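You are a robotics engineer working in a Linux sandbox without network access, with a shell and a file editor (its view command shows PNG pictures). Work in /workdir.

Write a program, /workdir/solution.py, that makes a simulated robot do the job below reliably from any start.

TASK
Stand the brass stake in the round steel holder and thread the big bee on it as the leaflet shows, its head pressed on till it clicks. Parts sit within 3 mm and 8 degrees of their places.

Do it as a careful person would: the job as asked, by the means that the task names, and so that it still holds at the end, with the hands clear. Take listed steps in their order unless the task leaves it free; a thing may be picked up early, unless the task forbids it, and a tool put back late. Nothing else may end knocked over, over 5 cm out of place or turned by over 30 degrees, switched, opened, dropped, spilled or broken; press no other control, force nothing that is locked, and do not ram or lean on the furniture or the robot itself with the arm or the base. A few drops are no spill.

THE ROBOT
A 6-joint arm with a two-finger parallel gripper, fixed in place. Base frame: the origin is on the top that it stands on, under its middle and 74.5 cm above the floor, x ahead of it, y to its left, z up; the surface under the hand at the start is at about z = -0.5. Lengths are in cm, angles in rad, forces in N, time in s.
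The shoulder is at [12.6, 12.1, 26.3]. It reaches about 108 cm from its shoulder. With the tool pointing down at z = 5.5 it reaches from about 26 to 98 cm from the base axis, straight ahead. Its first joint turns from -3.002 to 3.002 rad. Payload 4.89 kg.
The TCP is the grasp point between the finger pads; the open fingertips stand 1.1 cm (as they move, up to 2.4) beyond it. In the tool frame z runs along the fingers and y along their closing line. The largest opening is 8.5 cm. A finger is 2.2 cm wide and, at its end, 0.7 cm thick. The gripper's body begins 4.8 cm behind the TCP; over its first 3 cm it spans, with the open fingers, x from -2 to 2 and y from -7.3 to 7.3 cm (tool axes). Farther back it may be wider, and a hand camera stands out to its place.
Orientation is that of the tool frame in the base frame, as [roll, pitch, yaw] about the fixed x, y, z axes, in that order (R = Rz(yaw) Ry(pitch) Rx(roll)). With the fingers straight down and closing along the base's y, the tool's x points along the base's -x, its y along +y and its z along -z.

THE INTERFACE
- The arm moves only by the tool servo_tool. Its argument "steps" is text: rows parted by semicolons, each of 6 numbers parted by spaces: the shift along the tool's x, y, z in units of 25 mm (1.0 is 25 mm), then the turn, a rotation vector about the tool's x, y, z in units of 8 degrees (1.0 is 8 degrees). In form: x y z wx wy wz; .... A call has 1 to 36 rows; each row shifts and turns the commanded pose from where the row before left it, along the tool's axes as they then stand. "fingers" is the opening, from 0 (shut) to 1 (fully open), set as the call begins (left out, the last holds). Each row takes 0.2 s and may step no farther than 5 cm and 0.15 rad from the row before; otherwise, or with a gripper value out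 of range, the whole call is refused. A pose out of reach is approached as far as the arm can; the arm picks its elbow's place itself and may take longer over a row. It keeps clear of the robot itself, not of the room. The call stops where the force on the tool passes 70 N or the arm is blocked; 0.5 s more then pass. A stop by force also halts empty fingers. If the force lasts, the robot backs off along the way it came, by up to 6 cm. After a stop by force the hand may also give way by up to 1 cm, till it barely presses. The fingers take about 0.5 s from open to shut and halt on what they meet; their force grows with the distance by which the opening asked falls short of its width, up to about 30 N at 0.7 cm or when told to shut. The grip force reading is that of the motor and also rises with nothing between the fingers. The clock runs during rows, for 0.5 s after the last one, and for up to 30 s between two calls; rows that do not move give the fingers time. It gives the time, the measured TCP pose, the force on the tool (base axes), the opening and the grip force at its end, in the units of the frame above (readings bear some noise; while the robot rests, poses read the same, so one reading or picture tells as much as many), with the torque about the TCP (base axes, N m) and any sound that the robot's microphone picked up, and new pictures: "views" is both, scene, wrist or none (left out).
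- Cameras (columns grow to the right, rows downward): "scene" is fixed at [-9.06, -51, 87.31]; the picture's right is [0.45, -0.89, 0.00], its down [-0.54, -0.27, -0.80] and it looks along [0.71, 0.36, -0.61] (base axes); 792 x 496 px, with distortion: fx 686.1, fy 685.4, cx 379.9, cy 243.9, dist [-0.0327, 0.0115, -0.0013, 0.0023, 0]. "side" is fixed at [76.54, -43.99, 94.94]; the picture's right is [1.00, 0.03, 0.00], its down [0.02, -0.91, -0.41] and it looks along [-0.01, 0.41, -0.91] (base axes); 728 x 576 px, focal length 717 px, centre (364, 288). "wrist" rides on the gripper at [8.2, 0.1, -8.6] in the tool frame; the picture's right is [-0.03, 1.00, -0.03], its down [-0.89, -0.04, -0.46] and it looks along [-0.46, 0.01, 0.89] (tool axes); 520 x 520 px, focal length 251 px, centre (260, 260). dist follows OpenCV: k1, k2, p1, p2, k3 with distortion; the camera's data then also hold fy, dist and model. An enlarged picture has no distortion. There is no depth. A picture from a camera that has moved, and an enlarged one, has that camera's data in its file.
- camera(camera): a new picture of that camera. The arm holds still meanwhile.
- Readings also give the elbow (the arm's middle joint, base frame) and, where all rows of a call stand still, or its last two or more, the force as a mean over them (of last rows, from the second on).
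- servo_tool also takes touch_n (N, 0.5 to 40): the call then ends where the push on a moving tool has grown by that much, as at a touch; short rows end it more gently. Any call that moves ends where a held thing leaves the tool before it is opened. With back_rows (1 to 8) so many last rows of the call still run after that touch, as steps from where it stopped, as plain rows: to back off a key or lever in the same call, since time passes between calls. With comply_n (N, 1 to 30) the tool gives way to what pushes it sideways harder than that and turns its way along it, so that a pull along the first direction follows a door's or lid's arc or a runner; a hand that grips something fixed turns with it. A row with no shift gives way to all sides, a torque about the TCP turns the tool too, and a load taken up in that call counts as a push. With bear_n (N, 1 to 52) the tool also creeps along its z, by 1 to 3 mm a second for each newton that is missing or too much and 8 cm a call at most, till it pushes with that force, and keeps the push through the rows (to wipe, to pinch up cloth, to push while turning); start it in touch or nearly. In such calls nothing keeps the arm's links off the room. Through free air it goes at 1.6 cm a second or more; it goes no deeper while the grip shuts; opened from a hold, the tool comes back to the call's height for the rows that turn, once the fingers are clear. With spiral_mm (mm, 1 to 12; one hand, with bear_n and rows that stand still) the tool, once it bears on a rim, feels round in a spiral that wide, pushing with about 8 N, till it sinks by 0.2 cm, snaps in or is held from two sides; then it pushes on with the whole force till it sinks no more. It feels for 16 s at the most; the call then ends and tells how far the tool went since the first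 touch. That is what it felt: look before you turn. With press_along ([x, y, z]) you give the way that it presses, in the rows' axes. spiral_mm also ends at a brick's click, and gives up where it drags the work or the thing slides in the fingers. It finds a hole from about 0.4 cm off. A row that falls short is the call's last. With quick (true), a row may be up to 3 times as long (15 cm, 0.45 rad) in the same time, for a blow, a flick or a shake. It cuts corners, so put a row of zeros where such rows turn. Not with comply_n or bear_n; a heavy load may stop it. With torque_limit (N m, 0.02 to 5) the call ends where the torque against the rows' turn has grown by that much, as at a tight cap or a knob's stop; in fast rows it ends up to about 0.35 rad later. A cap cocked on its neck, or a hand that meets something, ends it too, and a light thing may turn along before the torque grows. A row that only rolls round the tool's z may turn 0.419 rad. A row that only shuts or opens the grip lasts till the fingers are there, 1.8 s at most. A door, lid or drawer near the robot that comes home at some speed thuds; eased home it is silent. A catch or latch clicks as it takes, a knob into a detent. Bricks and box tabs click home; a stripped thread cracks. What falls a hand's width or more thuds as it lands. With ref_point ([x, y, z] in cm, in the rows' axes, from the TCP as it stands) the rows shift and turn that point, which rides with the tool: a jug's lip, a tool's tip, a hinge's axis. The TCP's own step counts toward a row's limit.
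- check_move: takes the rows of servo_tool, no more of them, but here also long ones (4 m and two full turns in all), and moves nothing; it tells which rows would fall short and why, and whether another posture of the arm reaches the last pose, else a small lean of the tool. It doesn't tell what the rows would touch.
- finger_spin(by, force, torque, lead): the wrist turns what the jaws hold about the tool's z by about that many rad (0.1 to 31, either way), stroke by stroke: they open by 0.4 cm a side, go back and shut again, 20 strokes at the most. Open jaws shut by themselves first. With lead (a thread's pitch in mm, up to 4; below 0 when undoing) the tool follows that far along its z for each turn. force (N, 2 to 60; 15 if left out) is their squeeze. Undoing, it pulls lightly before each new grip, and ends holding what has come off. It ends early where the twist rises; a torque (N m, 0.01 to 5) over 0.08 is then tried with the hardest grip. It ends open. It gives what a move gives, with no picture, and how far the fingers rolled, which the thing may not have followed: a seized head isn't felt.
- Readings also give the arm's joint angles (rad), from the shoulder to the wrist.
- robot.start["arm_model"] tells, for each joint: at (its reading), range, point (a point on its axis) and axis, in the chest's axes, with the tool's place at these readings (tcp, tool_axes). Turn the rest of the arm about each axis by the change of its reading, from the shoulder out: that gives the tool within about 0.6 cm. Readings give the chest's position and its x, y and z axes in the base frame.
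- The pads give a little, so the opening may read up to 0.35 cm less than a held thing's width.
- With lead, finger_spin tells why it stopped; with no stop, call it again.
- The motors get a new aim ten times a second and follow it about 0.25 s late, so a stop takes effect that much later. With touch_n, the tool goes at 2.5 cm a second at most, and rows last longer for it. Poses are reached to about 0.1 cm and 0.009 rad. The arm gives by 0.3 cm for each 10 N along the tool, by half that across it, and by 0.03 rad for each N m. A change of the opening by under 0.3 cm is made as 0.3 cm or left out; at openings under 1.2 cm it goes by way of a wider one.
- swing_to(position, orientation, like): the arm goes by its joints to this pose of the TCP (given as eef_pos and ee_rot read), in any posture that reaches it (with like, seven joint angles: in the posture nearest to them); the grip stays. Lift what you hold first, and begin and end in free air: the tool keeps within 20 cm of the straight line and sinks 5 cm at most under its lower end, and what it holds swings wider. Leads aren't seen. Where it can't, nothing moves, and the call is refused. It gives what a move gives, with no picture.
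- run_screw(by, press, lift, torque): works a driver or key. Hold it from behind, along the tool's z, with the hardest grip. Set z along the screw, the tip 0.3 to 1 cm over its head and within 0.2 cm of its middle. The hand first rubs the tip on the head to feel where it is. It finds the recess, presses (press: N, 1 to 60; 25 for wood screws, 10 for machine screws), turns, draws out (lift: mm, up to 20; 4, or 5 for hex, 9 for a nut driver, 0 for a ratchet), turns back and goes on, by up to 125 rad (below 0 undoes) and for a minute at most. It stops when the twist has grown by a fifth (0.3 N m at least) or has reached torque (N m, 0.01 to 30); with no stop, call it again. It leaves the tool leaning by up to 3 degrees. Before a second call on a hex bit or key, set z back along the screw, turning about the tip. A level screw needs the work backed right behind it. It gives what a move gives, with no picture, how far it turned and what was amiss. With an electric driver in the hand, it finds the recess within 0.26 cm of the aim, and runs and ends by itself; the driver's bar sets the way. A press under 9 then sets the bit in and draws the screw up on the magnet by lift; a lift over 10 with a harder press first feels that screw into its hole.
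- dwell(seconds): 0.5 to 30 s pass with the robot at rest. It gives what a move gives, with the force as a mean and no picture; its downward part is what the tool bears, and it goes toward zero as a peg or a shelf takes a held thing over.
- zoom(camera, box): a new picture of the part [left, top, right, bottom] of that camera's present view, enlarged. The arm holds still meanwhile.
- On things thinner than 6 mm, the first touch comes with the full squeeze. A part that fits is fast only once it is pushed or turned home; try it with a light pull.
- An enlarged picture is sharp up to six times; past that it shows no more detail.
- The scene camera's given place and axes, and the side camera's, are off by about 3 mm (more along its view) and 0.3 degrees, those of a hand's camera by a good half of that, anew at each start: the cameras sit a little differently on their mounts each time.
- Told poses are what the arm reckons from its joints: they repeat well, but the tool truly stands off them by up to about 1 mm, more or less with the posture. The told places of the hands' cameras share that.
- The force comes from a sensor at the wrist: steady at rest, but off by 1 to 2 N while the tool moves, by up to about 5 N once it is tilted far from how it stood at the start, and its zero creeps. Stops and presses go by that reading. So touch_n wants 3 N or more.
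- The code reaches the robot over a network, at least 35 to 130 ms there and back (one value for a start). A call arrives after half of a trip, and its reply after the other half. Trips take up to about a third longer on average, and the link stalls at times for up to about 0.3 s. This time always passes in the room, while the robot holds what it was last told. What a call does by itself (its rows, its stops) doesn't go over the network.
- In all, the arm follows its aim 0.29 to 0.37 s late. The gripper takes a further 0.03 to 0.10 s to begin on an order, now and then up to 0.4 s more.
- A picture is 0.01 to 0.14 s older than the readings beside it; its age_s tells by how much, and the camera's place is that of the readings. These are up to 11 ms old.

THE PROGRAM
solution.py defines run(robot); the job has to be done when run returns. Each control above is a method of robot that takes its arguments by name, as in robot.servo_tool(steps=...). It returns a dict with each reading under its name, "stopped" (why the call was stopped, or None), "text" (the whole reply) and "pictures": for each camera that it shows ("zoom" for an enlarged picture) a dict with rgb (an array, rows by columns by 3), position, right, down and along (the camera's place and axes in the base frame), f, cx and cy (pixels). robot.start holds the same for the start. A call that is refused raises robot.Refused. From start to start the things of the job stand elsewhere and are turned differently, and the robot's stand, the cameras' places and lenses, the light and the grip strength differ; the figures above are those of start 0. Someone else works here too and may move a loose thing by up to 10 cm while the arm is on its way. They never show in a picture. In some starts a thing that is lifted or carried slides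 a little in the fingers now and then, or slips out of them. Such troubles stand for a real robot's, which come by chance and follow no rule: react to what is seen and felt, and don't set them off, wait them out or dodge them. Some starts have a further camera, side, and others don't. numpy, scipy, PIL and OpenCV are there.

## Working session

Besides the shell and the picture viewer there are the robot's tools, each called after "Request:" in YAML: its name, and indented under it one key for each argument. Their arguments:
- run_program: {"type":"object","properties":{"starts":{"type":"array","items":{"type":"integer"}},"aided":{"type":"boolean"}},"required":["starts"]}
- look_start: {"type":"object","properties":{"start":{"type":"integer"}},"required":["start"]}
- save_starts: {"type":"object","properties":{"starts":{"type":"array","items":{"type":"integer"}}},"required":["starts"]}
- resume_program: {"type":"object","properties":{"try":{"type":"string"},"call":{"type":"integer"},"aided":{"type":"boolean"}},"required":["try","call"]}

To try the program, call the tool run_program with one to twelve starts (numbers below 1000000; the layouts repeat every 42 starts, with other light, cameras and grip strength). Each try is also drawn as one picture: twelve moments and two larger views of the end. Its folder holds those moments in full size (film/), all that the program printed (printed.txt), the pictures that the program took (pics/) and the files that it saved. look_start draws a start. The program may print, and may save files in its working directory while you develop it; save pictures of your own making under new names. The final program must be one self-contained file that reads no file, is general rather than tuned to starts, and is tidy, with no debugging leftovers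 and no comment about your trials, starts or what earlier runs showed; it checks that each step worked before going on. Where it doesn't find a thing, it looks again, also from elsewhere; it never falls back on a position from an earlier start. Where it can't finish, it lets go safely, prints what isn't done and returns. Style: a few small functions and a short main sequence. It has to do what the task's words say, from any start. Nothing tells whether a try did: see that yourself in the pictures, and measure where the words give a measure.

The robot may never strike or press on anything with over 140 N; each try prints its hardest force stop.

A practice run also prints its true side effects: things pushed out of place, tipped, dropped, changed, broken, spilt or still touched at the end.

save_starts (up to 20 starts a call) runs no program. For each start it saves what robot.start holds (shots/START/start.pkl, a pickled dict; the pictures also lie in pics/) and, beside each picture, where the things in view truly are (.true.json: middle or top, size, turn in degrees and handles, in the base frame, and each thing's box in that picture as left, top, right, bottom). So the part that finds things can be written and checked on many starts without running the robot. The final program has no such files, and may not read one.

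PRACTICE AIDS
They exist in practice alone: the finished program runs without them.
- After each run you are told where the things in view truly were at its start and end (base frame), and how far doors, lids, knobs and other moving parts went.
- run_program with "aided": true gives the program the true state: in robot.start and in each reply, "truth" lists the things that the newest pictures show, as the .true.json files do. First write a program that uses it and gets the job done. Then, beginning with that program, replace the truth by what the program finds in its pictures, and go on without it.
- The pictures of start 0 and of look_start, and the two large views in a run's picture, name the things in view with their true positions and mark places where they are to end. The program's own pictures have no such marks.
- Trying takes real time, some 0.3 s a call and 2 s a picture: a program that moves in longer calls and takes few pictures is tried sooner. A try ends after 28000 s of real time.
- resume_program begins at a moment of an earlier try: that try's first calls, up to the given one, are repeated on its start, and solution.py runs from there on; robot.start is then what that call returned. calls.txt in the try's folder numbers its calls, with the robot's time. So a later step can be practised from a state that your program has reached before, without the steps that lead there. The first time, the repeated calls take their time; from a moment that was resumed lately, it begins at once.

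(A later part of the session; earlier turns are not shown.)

Request:
run_program:
  starts: [126,127,128,129,130,131,132,133,134,135,136,138]
  aided: true

```text
start 126: the program ran to its end; ended at 362 s after 229 calls; force stops 0; side effects: none; picture: runs/028_start126/film.png
truly, at the start (base frame, cm): round steel holder middle [75.7, 5.4, 1.2], turned -69.0 degrees; brass stake middle [89.5, 6.4, 8.1], turned -31.0 degrees; tapered tail bead middle [57.9, 14.6, 0.5], turned 52.0 degrees; flat bead middle [62.8, 6.7, 0.0], turned 123.0 degrees; flat bead middle [83.9, -11.0, 0.0], turned 144.0 degrees; flat bead middle [57.8, -8.6, 0.0], turned 143.0 degrees; pair of large wings middle [98.0, -3.2, 0.1], turned -11.0 degrees; barrel bead middle [60.8, -2.8, 0.3], turned 103.0 degrees; bee head middle [83.1, -5.0, 0.7], turned -157.0 degrees; thumb nut middle [57.1, 1.3, 0.2], turned 98.0 degrees; guide plate middle [42.3, -9.4, 0.2], turned -15.0 degrees; cutter die middle [43.2, 1.4, 2.0], turned -30.0 degrees; thumb nut middle [55.5, 8.5, 0.2], turned 97.0 degrees; can strip middle [41.4, 13.0, 0.7], turned -15.0 degrees; strip rest middle [41.4, 13.0, 0.1], turned -15.0 degrees; round punch middle [23.5, -7.8, 2.5], turned -2.0 degrees
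truly, at the end (base frame, cm): round steel holder middle [75.7, 5.4, 1.2], turned -69.0 degrees; brass stake middle [75.8, 5.6, 8.1], turned -40.0 degrees; tapered tail bead middle [75.8, 5.6, 8.1], turned 47.0 degrees; flat bead middle [75.8, 5.7, 9.6], turned 122.0 degrees; flat bead middle [75.8, 5.8, 10.7], turned 155.0 degrees; flat bead middle [75.8, 5.8, 11.8], turned 150.0 degrees; pair of large wings middle [75.9, 6.6, 12.9], turned 0.0 degrees; barrel bead middle [75.9, 5.8, 14.2], turned 113.0 degrees; bee head middle [75.9, 5.9, 16.7], turned 1.0 degrees; wooden stake rest middle [89.2, 6.1, 1.0], turned -5.0 degrees; bee leaflet middle [87.6, 23.3, 12.7], turned -3.0 degrees; thumb nut middle [57.1, 1.3, 0.2], turned 98.0 degrees; thumb nut middle [55.5, 8.5, 0.2], turned 97.0 degrees

start 127: the program ran to its end; ended at 408 s after 261 calls; force stops 0; side effects: none; picture: runs/028_start127/film.png
truly, at the start (base frame, cm): round steel holder middle [74.0, -5.9, 1.0], turned 64.0 degrees; brass stake middle [80.8, -14.4, 7.9], turned 6.0 degrees; tapered tail bead middle [97.7, -13.7, 0.3], turned 137.0 degrees; flat bead middle [88.1, -23.5, -0.1], turned 120.0 degrees; flat bead middle [61.2, 3.4, -0.1], turned -90.0 degrees; flat bead middle [60.3, -4.7, -0.1], turned 84.0 degrees; pair of large wings middle [57.0, -16.5, 0.0], turned -19.0 degrees; barrel bead middle [90.5, -5.6, 0.1], turned -137.0 degrees; bee head middle [68.8, -22.0, 0.5], turned -13.0 degrees; guide plate middle [36.4, -15.3, 0.0], turned -19.0 degrees; thumb nut middle [55.3, -10.4, 0.0], turned 44.0 degrees; thumb nut middle [54.0, -3.1, 0.0], turned 61.0 degrees; cutter die middle [35.6, -4.5, 1.8], turned -30.0 degrees; can strip middle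 [43.2, 7.3, 0.6], turned -1.0 degrees; strip rest middle [43.2, 7.3, -0.1], turned -1.0 degrees
truly, at the end (base frame, cm): round steel holder middle [74.0, -5.9, 1.0], turned 64.0 degrees; brass stake middle [74.2, -6.0, 7.9], turned 6.0 degrees; tapered tail bead middle [74.2, -6.0, 7.9], turned -97.0 degrees; flat bead middle [74.2, -6.0, 11.6], turned 129.0 degrees; flat bead middle [74.2, -6.1, 10.5], turned -99.0 degrees; flat bead middle [74.2, -6.0, 9.5], turned 82.0 degrees; pair of large wings middle [74.0, -6.8, 12.8], turned 160.0 degrees; barrel bead middle [74.3, -6.1, 14.1], turned -147.0 degrees; bee head middle [74.4, -6.1, 16.6], turned 161.0 degrees; wooden stake rest middle [80.9, -14.3, 0.8], turned -38.0 degrees; bee leaflet middle [83.6, 13.6, 12.6], turned -13.0 degrees; thumb nut middle [55.3, -10.4, 0.0], turned 44.0 degrees; thumb nut middle [54.0, -3.1, 0.0], turned 61.0 degrees
Setback: the wings is no longer where it was seen.

start 128: the program ran to its end; ended at 492 s after 311 calls; force stops 0; side effects: none; picture: runs/028_start128/film.png
truly, at the start (base frame, cm): round steel holder middle [-1.9, -71.7, 1.7], turned 120.0 degrees; brass stake middle [8.1, -85.7, 8.6], turned -58.0 degrees; tapered tail bead middle [-2.3, -91.6, 1.0], turned 94.0 degrees; flat bead middle [23.4, -88.5, 0.5], turned -43.0 degrees; flat bead middle [15.8, -73.0, 0.5], turned -172.0 degrees; flat bead middle [22.6, -65.4, 0.5], turned -166.0 degrees; pair of large wings middle [12.8, -77.9, 0.6], turned 0.0 degrees; barrel bead middle [2.5, -89.2, 0.8], turned -55.0 degrees; bee head middle [10.7, -70.2, 1.2], turned -107.0 degrees
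truly, at the end (base frame, cm): round steel holder middle [-1.9, -71.7, 1.7], turned 120.0 degrees; brass stake middle [-1.9, -71.5, 8.6], turned -68.0 degrees; tapered tail bead middle [-1.8, -71.4, 8.6], turned 1.0 degrees; flat bead middle [-1.9, -71.4, 10.1], turned 47.0 degrees; flat bead middle [-1.8, -71.4, 11.2], turned 138.0 degrees; flat bead middle [-1.9, -71.4, 12.3], turned -177.0 degrees; pair of large wings middle [-2.6, -71.2, 13.5], turned 81.0 degrees; barrel bead middle [-1.8, -71.3, 14.7], turned -55.0 degrees; bee head middle [-1.8, -71.2, 17.2], turned 80.0 degrees; wooden stake rest middle [8.1, -85.9, 1.5], turned -54.0 degrees; thumb nut middle [13.0, -63.6, 0.7], turned -13.0 degrees; thumb nut middle [1.1, -60.7, 0.7], turned 6.0 degrees; bee leaflet middle [37.2, -83.6, 13.3], turned -89.0 degrees; cutter die middle [9.0, -45.8, 2.5], turned -86.0 degrees; can strip middle [18.1, -45.5, 1.2], turned -88.0 degrees; guide plate middle [-2.9, -46.3, 0.7], turned -88.0 degrees
Setback: the tail bead slipped out of the fingers.

start 129: the program ran to its end; ended at 418 s after 267 calls; force stops 0; side effects: none; picture: runs/028_start129/film.png
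truly, at the start (base frame, cm): round steel holder middle [60.8, 0.9, 1.0], turned -84.0 degrees; brass stake middle [84.5, 24.3, 7.9], turned -19.0 degrees; tapered tail bead middle [75.8, 23.4, 0.3], turned 83.0 degrees; flat bead middle [67.7, 19.0, -0.1], turned -30.0 degrees; flat bead middle [58.6, 29.4, -0.1], turned 140.0 degrees; flat bead middle [69.5, 25.3, -0.1], turned 41.0 degrees; pair of large wings middle [74.3, 11.2, 0.0], turned -3.0 degrees; barrel bead middle [89.8, 21.3, 0.1], turned -6.0 degrees; bee head middle [53.4, 23.8, 0.5], turned 154.0 degrees; cutter leaflet middle [29.9, 37.9, 12.6], turned 7.0 degrees; can strip middle [37.9, 23.2, 0.6], turned 3.0 degrees; strip rest middle [37.9, 23.2, -0.1], turned 3.0 degrees; cutter die middle [40.1, 13.0, 1.8], turned 2.0 degrees; round punch middle [22.5, 20.5, 2.3], turned 7.0 degrees; round punch middle [23.1, 15.9, 2.3], turned 7.0 degrees; round punch middle [23.6, 11.3, 2.3], turned 7.0 degrees
truly, at the end (base frame, cm): round steel holder middle [60.8, 0.9, 1.0], turned -84.0 degrees; brass stake middle [61.0, 0.7, 7.9], turned -37.0 degrees; tapered tail bead middle [61.0, 0.7, 7.9], turned 70.0 degrees; flat bead middle [61.1, 0.6, 11.6], turned -101.0 degrees; flat bead middle [61.1, 0.6, 10.5], turned 110.0 degrees; flat bead middle [61.1, 0.6, 9.4], turned 23.0 degrees; pair of large wings middle [61.3, 1.4, 12.8], turned -10.0 degrees; barrel bead middle [61.2, 0.5, 14.1], turned -17.0 degrees; bee head middle [61.3, 0.5, 16.6], turned -8.0 degrees; thumb nut middle [56.7, 9.1, 0.0], turned 97.0 degrees; thumb nut middle [59.5, 13.8, 0.0], turned 48.0 degrees; guide plate middle [43.8, 1.2, 0.0], turned 21.0 degrees; wooden stake rest middle [84.5, 24.0, 0.8], turned 13.0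 degrees; cutter die middle [40.1, 13.0, 1.8], turned 2.0 degrees
Setback: the fingers missed the yellow flat bead.

start 130: the program ran to its end; ended at 410 s after 249 calls; force stops 0; side effects: none; picture: runs/028_start130/film.png
truly, at the start (base frame, cm): round steel holder middle [76.4, 9.3, 1.0], turned -37.0 degrees; brass stake middle [86.9, 10.2, 7.9], turned -51.0 degrees; tapered tail bead middle [61.9, -4.0, 0.3], turned -41.0 degrees; flat bead middle [80.5, -1.8, -0.2], turned 1.0 degrees; flat bead middle [98.1, -2.0, -0.2], turned 30.0 degrees; flat bead middle [95.5, 10.1, -0.2], turned 147.0 degrees; pair of large wings middle [82.6, -9.9, -0.1], turned -162.0 degrees; barrel bead middle [62.3, 10.0, 0.1], turned 163.0 degrees; bee head middle [69.9, -3.2, 0.5], turned 115.0 degrees; round punch middle [24.5, -12.1, 2.3], turned 1.0 degrees; guide plate middle [40.9, -10.5, 0.0], turned -4.0 degrees; round punch middle [24.3, -7.5, 2.3], turned 1.0 degrees; round punch middle [24.2, -2.9, 2.3], turned 1.0 degrees; punch stand middle [24.2, -0.6, 0.1], turned 1.0 degrees; cutter die middle [39.9, 2.4, 1.8], turned 1.0 degrees; round punch middle [24.1, 1.7, 2.3], turned 1.0 degrees
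truly, at the end (base frame, cm): round steel holder middle [76.4, 9.3, 1.0], turned -37.0 degrees; brass stake middle [76.4, 9.5, 7.8], turned -52.0 degrees; tapered tail bead middle [76.4, 9.5, 7.8], turned -14.0 degrees; flat bead middle [76.4, 9.7, 11.6], turned 11.0 degrees; flat bead middle [76.4, 9.6, 10.5], turned 149.0 degrees; flat bead middle [76.4, 9.5, 9.4], turned 146.0 degrees; pair of large wings middle [76.4, 8.9, 12.8], turned 180.0 degrees; barrel bead middle [76.4, 9.8, 14.0], turned 166.0 degrees; bee head middle [76.4, 9.8, 16.5], turned 178.0 degrees; bee leaflet middle [84.0, 27.1, 12.5], turned 4.0 degrees; wooden stake rest middle [86.7, 10.4, 0.8], turned -9.0 degrees; thumb nut middle [61.1, 3.1, 0.0], turned 89.0 degrees; thumb nut middle [56.3, 0.2, 0.0], turned 82.0 degrees

start 131: the program ran to its end; ended at 598 s after 393 calls; force stops 0; side effects: none; picture: runs/028_start131/film.png
truly, at the start (base frame, cm): round steel holder middle [73.6, 8.6, 1.4], turned -91.0 degrees; brass stake middle [86.2, 0.1, 8.3], turned 4.0 degrees; tapered tail bead middle [62.7, 5.7, 0.7], turned 78.0 degrees; flat bead middle [79.3, -14.1, 0.2], turned 35.0 degrees; flat bead middle [65.3, -11.2, 0.2], turned -64.0 degrees; flat bead middle [93.4, -1.4, 0.2], turned 160.0 degrees; pair of large wings middle [72.0, -1.4, 0.3], turned -12.0 degrees; barrel bead middle [72.1, -13.7, 0.5], turned -6.0 degrees; bee head middle [92.1, 10.2, 0.9], turned 46.0 degrees; thumb nut middle [56.2, 5.9, 0.4], turned 68.0 degrees; thumb nut middle [57.7, -1.7, 0.4], turned 58.0 degrees; cutter die middle [41.9, 1.0, 2.2], turned -7.0 degrees; can strip middle [39.2, 11.9, 0.9], turned -16.0 degrees; strip rest middle [39.2, 11.9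, 0.3], turned -16.0 degrees; guide plate middle [44.0, -10.5, 0.4], turned -4.0 degrees; cutter leaflet middle [34.5, 29.1, 12.9], turned -5.0 degrees
truly, at the end (base frame, cm): round steel holder middle [73.6, 8.6, 1.4], turned -91.0 degrees; brass stake middle [73.8, 8.7, 8.3], turned 14.0 degrees; tapered tail bead middle [73.8, 8.6, 8.3], turned 85.0 degrees; flat bead middle [74.0, 8.7, 12.0], turned 57.0 degrees; flat bead middle [73.9, 8.7, 10.9], turned -44.0 degrees; flat bead middle [73.9, 8.7, 9.8], turned -61.0 degrees; pair of large wings middle [74.0, 9.5, 13.2], turned -2.0 degrees; barrel bead middle [74.1, 8.7, 14.4], turned 13.0 degrees; bee head middle [78.2, 14.5, 0.6], turned 92.0 degrees; bee leaflet middle [87.4, 25.2, 12.9], turned -5.0 degrees; wooden stake rest middle [86.3, 0.2, 1.2], turned -43.0 degrees
Setback: the head slipped out of the fingers.
Setback: the yellow flat bead slipped out of the fingers.
Not done: the head is not to be found. Not in place: head.

start 132: the program ran to its end; ended at 493 s after 438 calls; force stops 0; side effects: none; picture: runs/028_start132/film.png
truly, at the start (base frame, cm): round steel holder middle [75.4, 29.2, 1.3], turned -180.0 degrees; brass stake middle [83.7, 35.2, 8.2], turned 64.0 degrees; tapered tail bead middle [68.4, 18.7, 0.6], turned 158.0 degrees; flat bead middle [88.7, 27.1, 0.2], turned -174.0 degrees; flat bead middle [66.7, 12.3, 0.2], turned -84.0 degrees; flat bead middle [85.9, 12.3, 0.2], turned 62.0 degrees; pair of large wings middle [76.9, 20.1, 0.2], turned -14.0 degrees; barrel bead middle [63.9, 29.2, 0.4], turned 142.0 degrees; bee head middle [98.2, 31.4, 0.8], turned -53.0 degrees; cutter leaflet middle [30.2, 38.7, 12.9], turned 15.0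 degrees; can strip middle [41.7, 25.5, 0.8], turned 22.0 degrees; cutter die middle [44.5, 15.8, 2.1], turned 11.0 degrees; strip rest middle [41.7, 25.5, 0.2], turned 22.0 degrees; round punch middle [26.4, 16.0, 2.6], turned 15.0 degrees; round punch middle [25.2, 20.4, 2.6], turned 15.0 degrees; round punch middle [27.6, 11.5, 2.6], turned 15.0 degrees
truly, at the end (base frame, cm): round steel holder middle [75.4, 29.2, 1.3], turned -180.0 degrees; brass stake middle [83.7, 35.2, 8.2], turned 64.0 degrees; tapered tail bead middle [68.4, 18.7, 0.6], turned 158.0 degrees; flat bead middle [88.7, 27.1, 0.2], turned -174.0 degrees; flat bead middle [66.7, 12.3, 0.2], turned -84.0 degrees; flat bead middle [85.9, 12.3, 0.2], turned 62.0 degrees; pair of large wings middle [76.9, 20.1, 0.2], turned -14.0 degrees; barrel bead middle [63.9, 29.2, 0.4], turned 142.0 degrees; bee head middle [98.2, 31.4, 0.8], turned -53.0 degrees; bee leaflet middle [79.1, 53.1, 12.9], turned 15.0 degrees; wooden stake rest middle [83.6, 35.3, 1.1], turned 12.0 degrees; thumb nut middle [58.0, 28.5, 0.3], turned 51.0 degrees
Not done: the holder is not to be found. Not in place: stake, tail bead, yellow flat bead, black flat bead, yellow flat bead, wings, barrel bead, head.

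start 133: the program ran to its end; ended at 444 s after 292 calls; force stops 0; side effects: none; picture: runs/028_start133/film.png
truly, at the start (base frame, cm): round steel holder middle [104.2, 21.2, 1.6], turned -140.0 degrees; brass stake middle [87.0, 18.5, 8.5], turned -5.0 degrees; tapered tail bead middle [68.7, 16.7, 0.9], turned -82.0 degrees; flat bead middle [95.6, 3.0, 0.4], turned 17.0 degrees; flat bead middle [86.6, 24.9, 0.4], turned 125.0 degrees; flat bead middle [79.3, 14.2, 0.4], turned 67.0 degrees; pair of large wings middle [78.7, 5.8, 0.5], turned -69.0 degrees; barrel bead middle [84.8, 2.1, 0.7], turned -132.0 degrees; bee head middle [70.3, 26.5, 1.1], turned 25.0 degrees; round punch middle [31.3, -1.1, 2.9], turned 5.0 degrees; guide plate middle [48.3, 3.6, 0.6], turned 2.0 degrees; round punch middle [30.9, 3.5, 2.9], turned 5.0 degrees; round punch middle [30.5, 8.0, 2.9], turned 5.0 degrees; cutter die middle [46.7, 12.8, 2.4], turned 5.0 degrees; round punch middle [30.1, 12.6, 2.9], turned 5.0 degrees; punch stand middle [30.3, 10.3, 0.7], turned 5.0 degrees
truly, at the end (base frame, cm): round steel holder middle [104.2, 21.2, 1.6], turned -140.0 degrees; brass stake middle [104.2, 21.4, 8.4], turned -16.0 degrees; tapered tail bead middle [104.3, 21.4, 8.4], turned 124.0 degrees; flat bead middle [104.2, 21.6, 12.2], turned -40.0 degrees; flat bead middle [104.3, 21.5, 11.1], turned 45.0 degrees; flat bead middle [104.3, 21.5, 10.0], turned -121.0 degrees; pair of large wings middle [104.6, 20.9, 13.4], turned -156.0 degrees; barrel bead middle [104.3, 21.7, 14.6], turned -177.0 degrees; bee head middle [104.3, 21.7, 17.1], turned -155.0 degrees; wooden stake rest middle [87.0, 18.4, 1.4], turned -5.0 degrees;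 bee leaflet middle [85.2, 42.9, 13.1], turned 6.0 degrees
Setback: the barrel bead is no longer where it was seen.

start 134: the program ran to its end; ended at 396 s after 240 calls; force stops 0; side effects: none; picture: runs/028_start134/film.png
truly, at the start (base frame, cm): round steel holder middle [80.3, 28.7, 1.4], turned 21.0 degrees; brass stake middle [91.3, 26.0, 8.3], turned -37.0 degrees; tapered tail bead middle [94.4, 39.4, 0.7], turned -22.0 degrees; flat bead middle [96.6, 17.1, 0.2], turned 83.0 degrees; flat bead middle [75.4, 12.3, 0.2], turned 64.0 degrees; flat bead middle [65.0, 35.2, 0.2], turned 21.0 degrees; pair of large wings middle [85.4, 13.9, 0.3], turned -90.0 degrees; barrel bead middle [66.0, 24.4, 0.5], turned -123.0 degrees; bee head middle [91.7, 16.7, 0.9], turned -41.0 degrees; cutter leaflet middle [33.3, 39.3, 12.9], turned 14.0 degrees; can strip middle [44.2, 24.7, 0.9], turned 14.0 degrees; strip rest middle [44.2, 24.7, 0.3], turned 14.0 degrees; round punch middle [29.0, 22.8, 2.7], turned 10.0 degrees; round punch middle [29.8, 18.3, 2.7], turned 10.0 degrees; round punch middle [30.6, 13.7, 2.7], turned 10.0 degrees; cutter die middle [47.1, 13.9, 2.2], turned 5.0 degrees
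truly, at the end (base frame, cm): round steel holder middle [80.3, 28.7, 1.4], turned 21.0 degrees; brass stake middle [80.5, 28.8, 8.3], turned -37.0 degrees; tapered tail bead middle [80.6, 28.8, 8.3], turned -29.0 degrees; flat bead middle [80.7, 28.8, 12.0], turned -157.0 degrees; flat bead middle [80.7, 28.8, 10.9], turned 74.0 degrees; flat bead middle [80.6, 28.8, 9.8], turned 13.0 degrees; pair of large wings middle [80.9, 28.1, 13.2], turned -170.0 degrees; barrel bead middle [80.8, 28.9, 14.4], turned -123.0 degrees; bee head middle [80.8, 28.9, 16.9], turned -172.0 degrees; wooden stake rest middle [91.1, 26.0, 1.2], turned 7.0 degrees; bee leaflet middle [85.0, 53.4, 12.9], turned 14.0 degrees; thumb nut middle [61.6, 20.2, 0.4], turned 92.0 degrees; thumb nut middle [66.7, 8.3, 0.4], turned 80.0 degrees

start 135: the program ran to its end; ended at 410 s after 272 calls; force stops 0; side effects: none; picture: runs/028_start135/film.png
truly, at the start (base frame, cm): round steel holder middle [70.7, 6.2, 1.4], turned 163.0 degrees; brass stake middle [84.1, 4.6, 8.3], turned -25.0 degrees; tapered tail bead middle [59.2, 14.4, 0.7], turned -48.0 degrees; flat bead middle [92.8, 9.9, 0.2], turned 121.0 degrees; flat bead middle [87.7, 13.5, 0.2], turned -78.0 degrees; flat bead middle [61.9, 9.6, 0.2], turned 38.0 degrees; pair of large wings middle [64.8, -7.2, 0.3], turned -115.0 degrees; barrel bead middle [72.8, -4.0, 0.5], turned -122.0 degrees; bee head middle [84.9, -6.1, 0.9], turned -52.0 degrees; thumb nut middle [53.8, 0.1, 0.4], turned 60.0 degrees; cutter die middle [37.1, 2.9, 2.2], turned 9.0 degrees; thumb nut middle [53.5, 11.8, 0.4], turned 53.0 degrees; can strip middle [35.6, 12.5, 0.9], turned 0.0 degrees; strip rest middle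 [35.6, 12.5, 0.3], turned 0.0 degrees; guide plate middle [36.3, -10.4, 0.4], turned -7.0 degrees; cutter leaflet middle [28.5, 29.3, 12.9], turned 0.0 degrees
truly, at the end (base frame, cm): round steel holder middle [70.7, 6.2, 1.4], turned 163.0 degrees; brass stake middle [70.9, 6.1, 8.3], turned -27.0 degrees; tapered tail bead middle [70.9, 6.0, 8.3], turned -44.0 degrees; flat bead middle [71.0, 6.0, 12.0], turned 112.0 degrees; flat bead middle [70.9, 6.1, 10.9], turned -88.0 degrees; flat bead middle [70.9, 6.1, 9.8], turned 25.0 degrees; pair of large wings middle [70.9, 5.2, 13.1], turned 170.0 degrees; barrel bead middle [71.1, 5.9, 14.4], turned -153.0 degrees; bee head middle [71.1, 5.9, 16.9], turned 170.0 degrees; wooden stake rest middle [84.2, 4.4, 1.2], turned -25.0 degrees; thumb nut middle [53.8, 0.1, 0.4], turned 60.0 degrees; bee leaflet middle [77.0, 28.3, 12.9], turned -2.0 degrees; thumb nut middle [53.5, 11.8, 0.4], turned 53.0 degrees

start 136: the program ran to its end; ended at 523 s after 338 calls; force stops 0; side effects: none; picture: runs/028_start136/film.png
truly, at the start (base frame, cm): round steel holder middle [67.0, 3.4, 1.2], turned 62.0 degrees; brass stake middle [82.0, -3.1, 8.1], turned -7.0 degrees; tapered tail bead middle [62.6, -8.2, 0.5], turned -79.0 degrees; flat bead middle [70.9, -12.1, 0.1], turned -36.0 degrees; flat bead middle [55.4, 3.9, 0.1], turned 99.0 degrees; flat bead middle [69.9, -17.9, 0.1], turned -100.0 degrees; pair of large wings middle [82.2, -19.4, 0.1], turned -101.0 degrees; barrel bead middle [60.9, -20.0, 0.3], turned 17.0 degrees; bee head middle [76.0, 1.6, 0.7], turned -120.0 degrees; cutter leaflet middle [38.3, 25.9, 12.8], turned -12.0 degrees; can strip middle [41.7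, 8.0, 0.7], turned -12.0 degrees; strip rest middle [41.7, 8.0, 0.1], turned -12.0 degrees; cutter die middle [39.6, -1.8, 2.0], turned -12.0 degrees; round punch middle [25.6, 11.9, 2.5], turned -12.0 degrees; round punch middle [24.7, 7.4, 2.5], turned -12.0 degrees; round punch middle [23.7, 2.9, 2.5], turned -12.0 degrees
truly, at the end (base frame, cm): round steel holder middle [67.0, 3.4, 1.2], turned 62.0 degrees; brass stake middle [67.3, 3.5, 8.1], turned -6.0 degrees; tapered tail bead middle [67.3, 3.5, 8.1], turned -62.0 degrees; flat bead middle [67.3, 3.6, 9.6], turned -48.0 degrees; flat bead middle [67.4, 3.5, 10.7], turned 99.0 degrees; flat bead middle [67.4, 3.5, 11.8], turned -80.0 degrees; pair of large wings middle [67.6, 4.4, 13.0], turned -10.0 degrees; barrel bead middle [67.5, 3.6, 14.3], turned 49.0 degrees; bee head middle [67.6, 3.6, 16.8], turned -10.0 degrees; bee leaflet middle [81.4, 16.5, 12.8], turned -10.0 degrees; wooden stake rest middle [82.2, -3.2, 1.0], turned -29.0 degrees; thumb nut middle [55.5, -4.3, 0.2], turned 124.0 degrees; thumb nut middle [56.0, -15.1, 0.2], turned 48.0 degrees; can strip middle [41.7, 8.0, 0.7], turned -12.0 degrees; strip rest middle [41.7, 8.0, 0.1], turned -12.0 degrees
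Setback: the fingers missed the yellow flat bead.
Setback: the barrel bead slipped out of the fingers.
Setback: the barrel bead slipped out of the fingers.

start 138: the program ran to its end; ended at 493 s after 312 calls; force stops 0; side effects: none; picture: runs/028_start138/film.png
truly, at the start (base frame, cm): round steel holder middle [81.2, -12.3, 1.6], turned 163.0 degrees; brass stake middle [89.2, -17.6, 8.5], turned -66.0 degrees; tapered tail bead middle [64.0, 5.3, 0.9], turned 35.0 degrees; flat bead middle [82.6, -26.1, 0.4], turned -71.0 degrees; flat bead middle [87.6, -2.7, 0.4], turned -123.0 degrees; flat bead middle [67.3, -4.3, 0.4], turned 26.0 degrees; pair of large wings middle [103.2, -16.3, 0.5], turned -112.0 degrees; barrel bead middle [97.7, -6.8, 0.7], turned 57.0 degrees; bee head middle [77.6, 2.9, 1.6], turned -25.0 degrees; cutter leaflet middle [45.0, 23.6, 13.2], turned -13.0 degrees; round punch middle [32.2, 9.7, 2.9], turned -13.0 degrees; can strip middle [47.0, 6.7, 1.1], turned -12.0 degrees; strip rest middle [47.0, 6.7, 0.5], turned -12.0 degrees; round punch middle [31.2, 5.2, 2.9], turned -13.0 degrees; round punch middle [30.2, 0.7, 2.9], turned -13.0 degrees; thumb nut middle [60.4, 1.2, 0.6], turned 111.0 degrees
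truly, at the end (base frame, cm): round steel holder middle [81.2, -12.3, 1.6], turned 163.0 degrees; brass stake middle [81.0, -12.2, 8.5], turned -65.0 degrees; tapered tail bead middle [81.0, -12.2, 8.5], turned 26.0 degrees; flat bead middle [80.9, -12.1, 12.2], turned -61.0 degrees; flat bead middle [80.9, -12.1, 11.1], turned -136.0 degrees; flat bead middle [80.9, -12.1, 10.0], turned 27.0 degrees; pair of large wings middle [81.2, -11.3, 13.4], turned -20.0 degrees; barrel bead middle [80.8, -12.1, 14.6], turned -17.0 degrees; bee head middle [80.8, -12.0, 17.1], turned -21.0 degrees; wooden stake rest middle [89.2, -17.3, 1.4], turned -10.0 degrees; bee leaflet middle [93.5, 14.1, 13.2], turned -13.0 degrees; thumb nut middle [61.6, -15.2, 0.6], turned 72.0 degrees; thumb nut middle [60.4, 1.2, 0.6], turned 111.0 degrees
Setback: the fingers missed the wings.
Setback: the barrel bead slipped out of the fingers.
```

```bash
cd /workdir; ls; ls src my; wc -l src/*.py; ls -d */ | head; ls tries 2>/dev/null | tail -30
```

```text
__pycache__
my
pics
runs
shots
solution.py
src
start0
my:
a.png
b.png
ba.py
base.py
build.sh
c1.py
calls.py
cam0.npy
cams.npy
dev.py
e.txt
e1.py
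e2.py
e3.py
e4.py
ed.py
err.py
gr.py
hd.pkl
hd.py
hdt.py
hp.py
hs.pkl
hs.py
ht.py
ik.py
isl.py
last.py
leaf.py
lf.py
m_scene_0.png
m_scene_12.png
m_scene_24.png
m_side_0.png
m_side_12.png
m_side_24.png
m_wrist_0.png
m_wrist_12.png
m_wrist_24.png
mont.py
multi.py
nb.npy
nb.py
p1.py
pl.py
plantest.py
pr.py
rec.py
rp.py
rt.py
rt2.py
sb.py
sd.pkl
sd.py
sdt.py
sh.py
slips.py
src_v1
src_v2
src_v3
src_v4
src_v5
st.py
t1.py
t2.py
t3.py
t4.py
t5.py
t6.py
t7.py
why.py
x0.py
x1.py
x2.py
x3.py

src:
10_geom.py
20_shapes.py
25_kinds.py
30_match.py
40_arm.py
45_finding.py
50_bench.py
60_plan.py
70_steps.py
   82 src/10_geom.py
  115 src/20_shapes.py
   70 src/25_kinds.py
   94 src/30_match.py
  183 src/40_arm.py
  114 src/45_finding.py
  188 src/50_bench.py
  114 src/60_plan.py
  281 src/70_steps.py
 1241 total
__pycache__/
my/
pics/
runs/
shots/
src/
start0/
```

```bash
cd /workdir; cat src/45_finding.py src/50_bench.py
```

```text
# ---------------------------------------------------------------- recognising things

def tones(pic):
    """Per pixel, on a log scale: how green, how warm and how bright it is."""
    logs = np.log(cv2.GaussianBlur(pic["rgb"].astype(np.float32), (0, 0), 1.0) + 8)
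    return logs @ np.float32([[-0.5, 1, 1 / 3], [1, 0, 1 / 3], [-0.5, -1, 1 / 3]])


def table_tone(tone):
    likely = tone[tone[..., 0] > abs(tone[..., 1]) / 2 + 0.02]
    if len(likely) < 500:
        raise Trouble("the table is not in view")
    return np.median(likely[likely[:, 0] > 0.6 * np.percentile(likely[:, 0], 90)], axis=0)


def ground_masks(pic):
    """Where a picture shows the green table top, and where the wooden floor."""
    tone = tones(pic)
    green, warm, _ = table_tone(tone)
    table = (tone[..., 0] > 0.55 * green) & (abs(tone[..., 1] - warm) < 0.27)
    floor = cv2.morphologyEx(np.uint8(tone[..., 1] > warm + 0.4), cv2.MORPH_OPEN, np.ones((45, 45)))
    return np.uint8(table), cv2.dilate(floor, np.ones((7, 7)))


def spun(frame, count):
    """A pose turned about the vertical in equal steps."""
    return [nudged(frame, np.r_[0, 0, 0, 0, 0, 2 * np.pi * i / count]) for i in range(count)]


YAWS = np.array(spun(np.eye(4), 90))
HEAD_TURNS = {tilt: np.concatenate([YAWS @ pose(turn=(np.radians(tilt), 0, 0)) @ roll
                                    for roll in (YAWS[::3] if tilt else YAWS[:1])]) for tilt in (0, 35, 72, 90, 108)}


def head_poses(pic, centre):
    """For each tilt of a head at this place, the pose whose brass feelers and white eyes fit best, and how well."""
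    size = int(0.4 * pic["f"] / norm(centre - pic["position"]))
    thin = cv2.morphologyEx(tones(pic), cv2.MORPH_TOPHAT, np.ones((size, size)))
    thin = cv2.dilate(thin, np.ones((size // 8 * 2 + 1,) * 2))
    toward = unit(pic["position"] - centre)
    for tilt, turns in HEAD_TURNS.items():
        feelers, eyes = (points @ turns[:, :3, :3].transpose(0, 2, 1) for points in (FEELERS[::3, :3], EYES))
        in_view = (feelers @ toward > 0) | (norm(np.cross(feelers, toward), axis=-1) > 1.2)
        brass = np.minimum(sample(thin, project(pic, centre + feelers))[..., 1] / 0.35, 1) - 0.4
        white = np.minimum(sample(thin, project(pic, centre + eyes))[..., 2] / 0.8, 1) - 0.45
        score = (brass * in_view).mean(1) + 0.5 * (white * (eyes @ toward > 0.2)).mean(1)
        yield shifted(turns[score.argmax()], centre), score.max() + 0.08 * (tilt in HEAD.rests)


def locate_head(pic, guess, spread):
    frame, _ = match([pic], ball_shape, [guess], freedom(spread))
    for _ in range(2):
        fits = []
        for start, score in head_poses(pic, frame[:3, 3]):
            modes = np.r_[freedom(spread, (0, 0, 0.1)), freedom((0, 0, 0), (0, 0, 0.2), start)]
            fits.append((*refine([pic], head_shape, start, modes), score))
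        frame, quality, _ = max(fits, key=lambda fit: fit[1] + fit[2])
    return Thing(HEAD, frame, quality)


def is_warm(pic, centre, radius, table):
    rings = centre + np.array([circle(0, share * radius) for share in (0.4, 0.55, 0.7)])
    return np.median(sample(tones(pic), project(pic, rings))[..., 1]) > table[1] + 0.4


def locate(pic, kind, guesses, spread):
    """Fit a thing that rests on the table, within `spread` of one of the guessed poses."""
    if kind is HEAD:
        return locate_head(pic, guesses[0], spread)
    swivel = 0.15 if kind is WINGS or Thing(kind, guesses[0]).lies() else 0
    return Thing(kind, *match([pic], kind.shape, guesses, freedom(spread, (0, 0, swivel))))


def resting_poses(kind, tilt, spot):
    """How a thing may lie if a patch of it shows at this spot of the table."""
    frame = kind.resting(tilt, spot)
    if kind is WINGS:
        return [turn @ pose((x, -0.9, 0)) for turn in spun(frame, 90) for x in (3.7, -3.7)]
    if kind is STAKE:
        return [shifted(turn, turn[:3, 2] * [-6.4, -6.4, 0]) for turn in spun(frame, 180)]
    return spun(frame, 24 if tilt % 180 else 1)


def credit(thing):
    """How much a fit counts: beads seldom lie on their sides, and a knurled nut never fits quite well."""
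    return thing.quality - 0.08 * (thing.tilt() > 15 and thing.kind is not HEAD) + 0.1 * (thing.kind is NUT)


def recognise(pic, spot, size, table, sought, height_doubt):
    """The thing that best explains a patch on the table, if any does. A sought one may have tumbled."""
    warm, found = is_warm(pic, spot + UP, size, table), []
    options = [(kind, 0) for kind in (YELLOW, BLACK, BARREL, TAIL, WINGS, HEAD, NUT, REST, HOLDER)]
    options += [(sought, tilt) for tilt in sought.rests if tilt] if sought else []
    for kind, tilt in options:
        if kind.warm == warm and -0.9 < max(kind.radius, 1.2) - size < (1.3 if tilt else 0.9):
            spread = 0.45 if kind.radius < 1 else 1.3
            found.append(locate(pic, kind, resting_poses(kind, tilt, spot), (spread, spread, height_doubt)))
    found = [t for t in found if t.quality > 0.35 and abs(t.frame[2, 3] - t.rest_height() - spot[2]) < 2]
    return max(found, key=credit, default=None)


def socket_of(base):
    """Pose of a stake that stands upright in the rest or the holder."""
    return pose(base.frame[:3, 3] + (STAKE.rests[0] - base.rest_height()) * UP)


SWAY = np.r_[freedom((0, 0, 0), (0.075, 0.075, 0)), freedom((0.1, 0.1, 0.2))]


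def stake_standing_in(pic, base):
    stake = Thing(STAKE, *match([pic], stake_top_shape, [socket_of(base)], SWAY))
    return [stake] if stake.quality > 0.35 else []


# ---------------------------------------------------------------- the table

CELL, MAP_REACH = 0.25, 135.0
MAP = np.moveaxis(np.mgrid[-MAP_REACH:MAP_REACH:CELL, -MAP_REACH:MAP_REACH:CELL, 0:1], 0, -1)[:, :, 0]


def table_bearing(table):
    """The direction in which the table stretches away from the arm."""
    out = MAP[table > 0] - SHOULDER * [1, 1, 0]
    out = out[abs(norm(out, axis=1) - 70) < 18]
    return bearing(np.median(unit(out), axis=0))


def islands(table):
    """Middles and radii of the patches that the table surrounds, largest first."""
    solid = cv2.morphologyEx(1 - table, cv2.MORPH_CLOSE, np.ones((3, 3)))
    depth = cv2.GaussianBlur(CELL * cv2.distanceTransform(solid, cv2.DIST_L2, 5), (0, 0), 1)
    peaks = (depth == cv2.dilate(depth, np.ones((9, 9)))) & (depth > 0.45) & (depth < 5)
    found = sorted(zip(MAP[peaks], depth[peaks]), key=lambda p: -p[1])
    return [(spot, size) for spot, size in found if surrounded(table, spot, 1.3 * size + 0.8)]


def surrounded(table, spot, radius):
    return map_value(table, spot + circle(0, radius)).mean() > 0.55


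def map_value(layer, points):
    cells = np.moveaxis(points[..., :2] + MAP_REACH, -1, 0) / CELL
    return ndimage.map_coordinates(layer, cells, order=0, mode="nearest")


def signed_distance(free):
    return CELL * (cv2.distanceTransform(free, cv2.DIST_L2, 5) - cv2.distanceTransform(1 - free, cv2.DIST_L2, 5))


class Bench:
    """What is known of the table: its height, the things on it and the room between them."""

    def __init__(self, arm):
        self.arm = arm
        self.height, self.height_doubt = -0.5, 0.4
        self.bearing = 0.0
        self.things = []
        self.stake = None  # once it stands in the holder
        self.parts = []  # on the stake, with their poses in its frame
        self.mishaps = []  # tool poses at which something went wrong with the present part
        self.room = self.bare = self.tone = None
        self.variations = itertools.cycle([(0, 0), (-7, -5), (3, 3)])

    def bee(self):
        return [self.stake] + [part.carried_by(self.stake.frame) for part in self.parts] if self.stake else []

    def socket(self):
        """The stake's frame, as it stands or is to stand in the holder."""
        return self.stake.frame if self.stake else socket_of(self.find(HOLDER))

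    def loose(self):
        return [thing for thing in self.things if thing.kind is not STAKE]

    def in_the_end(self):
        """Balls round what will be in the way once the bee stands, wherever its wings point."""
        stake = Thing(STAKE, self.socket())
        return balls_of(self.loose() + [stake] + [Thing(WINGS, f) for f in spun(shifted(stake.frame, 12.8 * UP), 6)])

    def from_above(self, pic, mask, level=0.0):
        return sample(mask, project(pic, MAP + (self.height + level) * UP))

    def face_table(self):
        scene = self.arm.robot.camera(camera="scene")["pictures"]["scene"]
        self.bearing = table_bearing(self.from_above(scene, ground_masks(scene)[0]))
        self.arm.swing_round(self.bearing)

    def survey(self, sought=None):
        """Look over the table from a few places, other ones each time."""
        self.things, bare, free = [], 0, 0
        more, aside = next(self.variations)
        for ahead, left, farthest in ((52, 0, 62), (70, -3, 80), (84, -8, 115), (84, 6, 115)):
            place = apply(pose((SHOULDER[0], 0, TRAVEL_HEIGHT), self.bearing * UP), (ahead + more, left + aside, 0))
            self.arm.travel(hand_pose(place, self.bearing + np.pi, -0.15), fingers=1.0)
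            self.arm.calibrate()
            pic = self.arm.look(place, 100)
            table, floor = ground_masks(pic)
            bare, free = bare | self.from_above(pic, table), free | self.from_above(pic, table | floor)
            self.tone = table_tone(tones(pic))
            self.identify(self.from_above(pic, table, 1.0), ahead + more - 12, farthest, sought)
        self.bare, self.room = self.distances(bare), self.distances(free)

    def distances(self, area):
        """A map of the distance to the border of an area, in which known things count as part of it."""
        for x, y, _, radius in balls_of(self.things + self.bee()):
            area[np.hypot(MAP[..., 0] - x, MAP[..., 1] - y) < radius + 1] = 1
        return signed_distance(cv2.morphologyEx(area, cv2.MORPH_CLOSE, np.ones((5, 5))))

    def identify(self, table, nearest, farthest, sought):
        for spot, size in islands(table):
            balls = balls_of(self.things)
            known = (cdist([spot[:2]], balls[:, :2]) < balls[:, 3]).any()
            if known or not nearest < norm((spot - SHOULDER)[:2]) < farthest:
                continue
            spot = spot + self.height * UP
            pic = self.arm.look(spot + UP, 9)
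            thing = recognise(pic, spot, size, self.tone, sought, self.height_doubt)
            if thing and (thing.quality > 0.7 or surrounded(table, thing.frame[:3, 3], thing.kind.radius + 1.2)):
                self.things.append(thing)
                if thing.kind in (REST, HOLDER) and not self.stake:
                    self.things += stake_standing_in(pic, thing)
                elif thing.kind is HOLDER and 2.5 < norm((thing.frame - self.stake.frame)[:2, 3]) < 12:
                    self.stake.frame[:2, 3] = thing.frame[:2, 3]

    def known(self, kind):
        return sorted((thing for thing in self.things if thing.kind is kind), key=lambda thing: -thing.quality)

    def search(self, *kinds):
        for _ in range(3):
            if not all(map(self.known, kinds)):
                self.survey(next(kind for kind in kinds if not self.known(kind)))

    def find(self, kind):
        self.search(kind)
        if not self.known(kind):
            raise Stuck(f"the {kind.name} is not to be found")
        return self.known(kind)[0]

    def free_spots(self):
        """A few roomy spots of the table within easy reach, the best first."""
        spots, balls = MAP[::6, ::6].reshape(-1, 3), np.r_[balls_of(self.things), self.in_the_end()]
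        gaps = np.c_[map_value(self.bare, spots), cdist(spots[:, :2], balls[:, :2]) - balls[:, 3]].min(1)
        merit = np.minimum(gaps, 7) - 0.2 * np.maximum(abs(norm((spots - SHOULDER)[:, :2], axis=1) - 70) - 12, 0)
        for _ in range(4):
            best = merit.argmax()
            if gaps[best] > 3:
                yield spots[best]
            merit[norm(spots - spots[best], axis=1) < 8] = -np.inf

    def free_places(self, thing):
        """Poses in which a thing could rest as it does now, at the free spots."""
        balls, here = balls_of(self.things + self.bee()), thing.grip_point() * [1, 1, 0]
        places = [place for spot in self.free_spots() for place in pose(spot) @ YAWS[::6] @ shifted(thing.frame, -here)]
        return [place for place in places if self.gap(balls_of([Thing(thing.kind, place)]), balls) > 0.3]

    def gap(self, balls, others):
        """The least gap between a set of balls and what stands on the table."""
        points, radii = balls[..., :3], balls[..., 3]
        above = points[..., 2] - radii - self.height
        # What was not recognised counts as 3 cm high and as rising inward like a leaflet's face.
        unknown = map_value(self.room, points) + np.where(above > 3, above / 2 + 0.4 * radii, 0)
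        known = (cdist(points.reshape(-1, 3), others[:, :3]) - others[:, 3]).min(1, initial=99)
        return (np.minimum(unknown, known.reshape(above.shape)) - radii).min(-1)

    def clearance(self, tools, opening, others):
        """Per tool pose, the least gap between the robot and the table with what stands on it."""
        balls = robot_balls(tools, opening)
        return np.minimum(self.gap(balls, others), (balls[:, 8:, 2] - balls[:, 8:, 3]).min(1) - self.height)

    def stereo(self, start, back, aside, points):
        """Two pictures of some points, taken past the fingers beside a tool pose, on either side if there is room."""
        arm, pics = self.arm, []
        sides = np.outer((aside, 0.75 * aside, 0.5 * aside, aside + 5), (1, -1)).ravel()
        aways = [np.maximum(start[:3, :3] @ (-back, side, -1.5), (-99, -99, 1)) for side in sides]
        views = within_reach(np.array([shifted(start, away) for away in aways]), 0.4)
        sides = (inv(start) @ views)[:, 1, 3] / aside
        merit = np.minimum(self.clearance(views, arm.width, balls_of(self.things)), 0.5)
        merit -= np.maximum(0.1 * (1 - abs(sides)), 0.03 * (abs(sides) - 1))
        for _ in range(2):
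            best = merit.argmax()
            merit[abs(sides - sides[best]) < 0.55] -= 10
            arm.move(views[best])
            pics.append(arm.look_past_held(points, 2.6))
        return pics

    def look_again(self, thing):
        """Measure a thing's pose from close by; a bead may prove to lie another way up."""
        kind, balls = thing.kind, balls_of([thing])
        pic = self.arm.look(balls[:, :3], balls[:, 3].max() + 1.3)
        seen = locate(pic, kind, [thing.frame], (1, 1, 0.1 * (kind is HOLDER)))
        for tilt in kind.rests if kind in (TAIL, YELLOW, BLACK, BARREL) else ():
            spot = thing.frame[:3, 3] - thing.rest_height() * UP
            other = locate(pic, kind, resting_poses(kind, tilt, spot), (1, 1, 0))
            seen = other if other.quality > seen.quality + 0.1 else seen
        if seen.quality < 0.35:
            raise Trouble(f"the {kind.name} is no longer where it was seen")
        thing.frame = seen.frame

    def settle(self):
        for thing in self.things:
            thing.frame[2, 3] = self.height + thing.rest_height()
```

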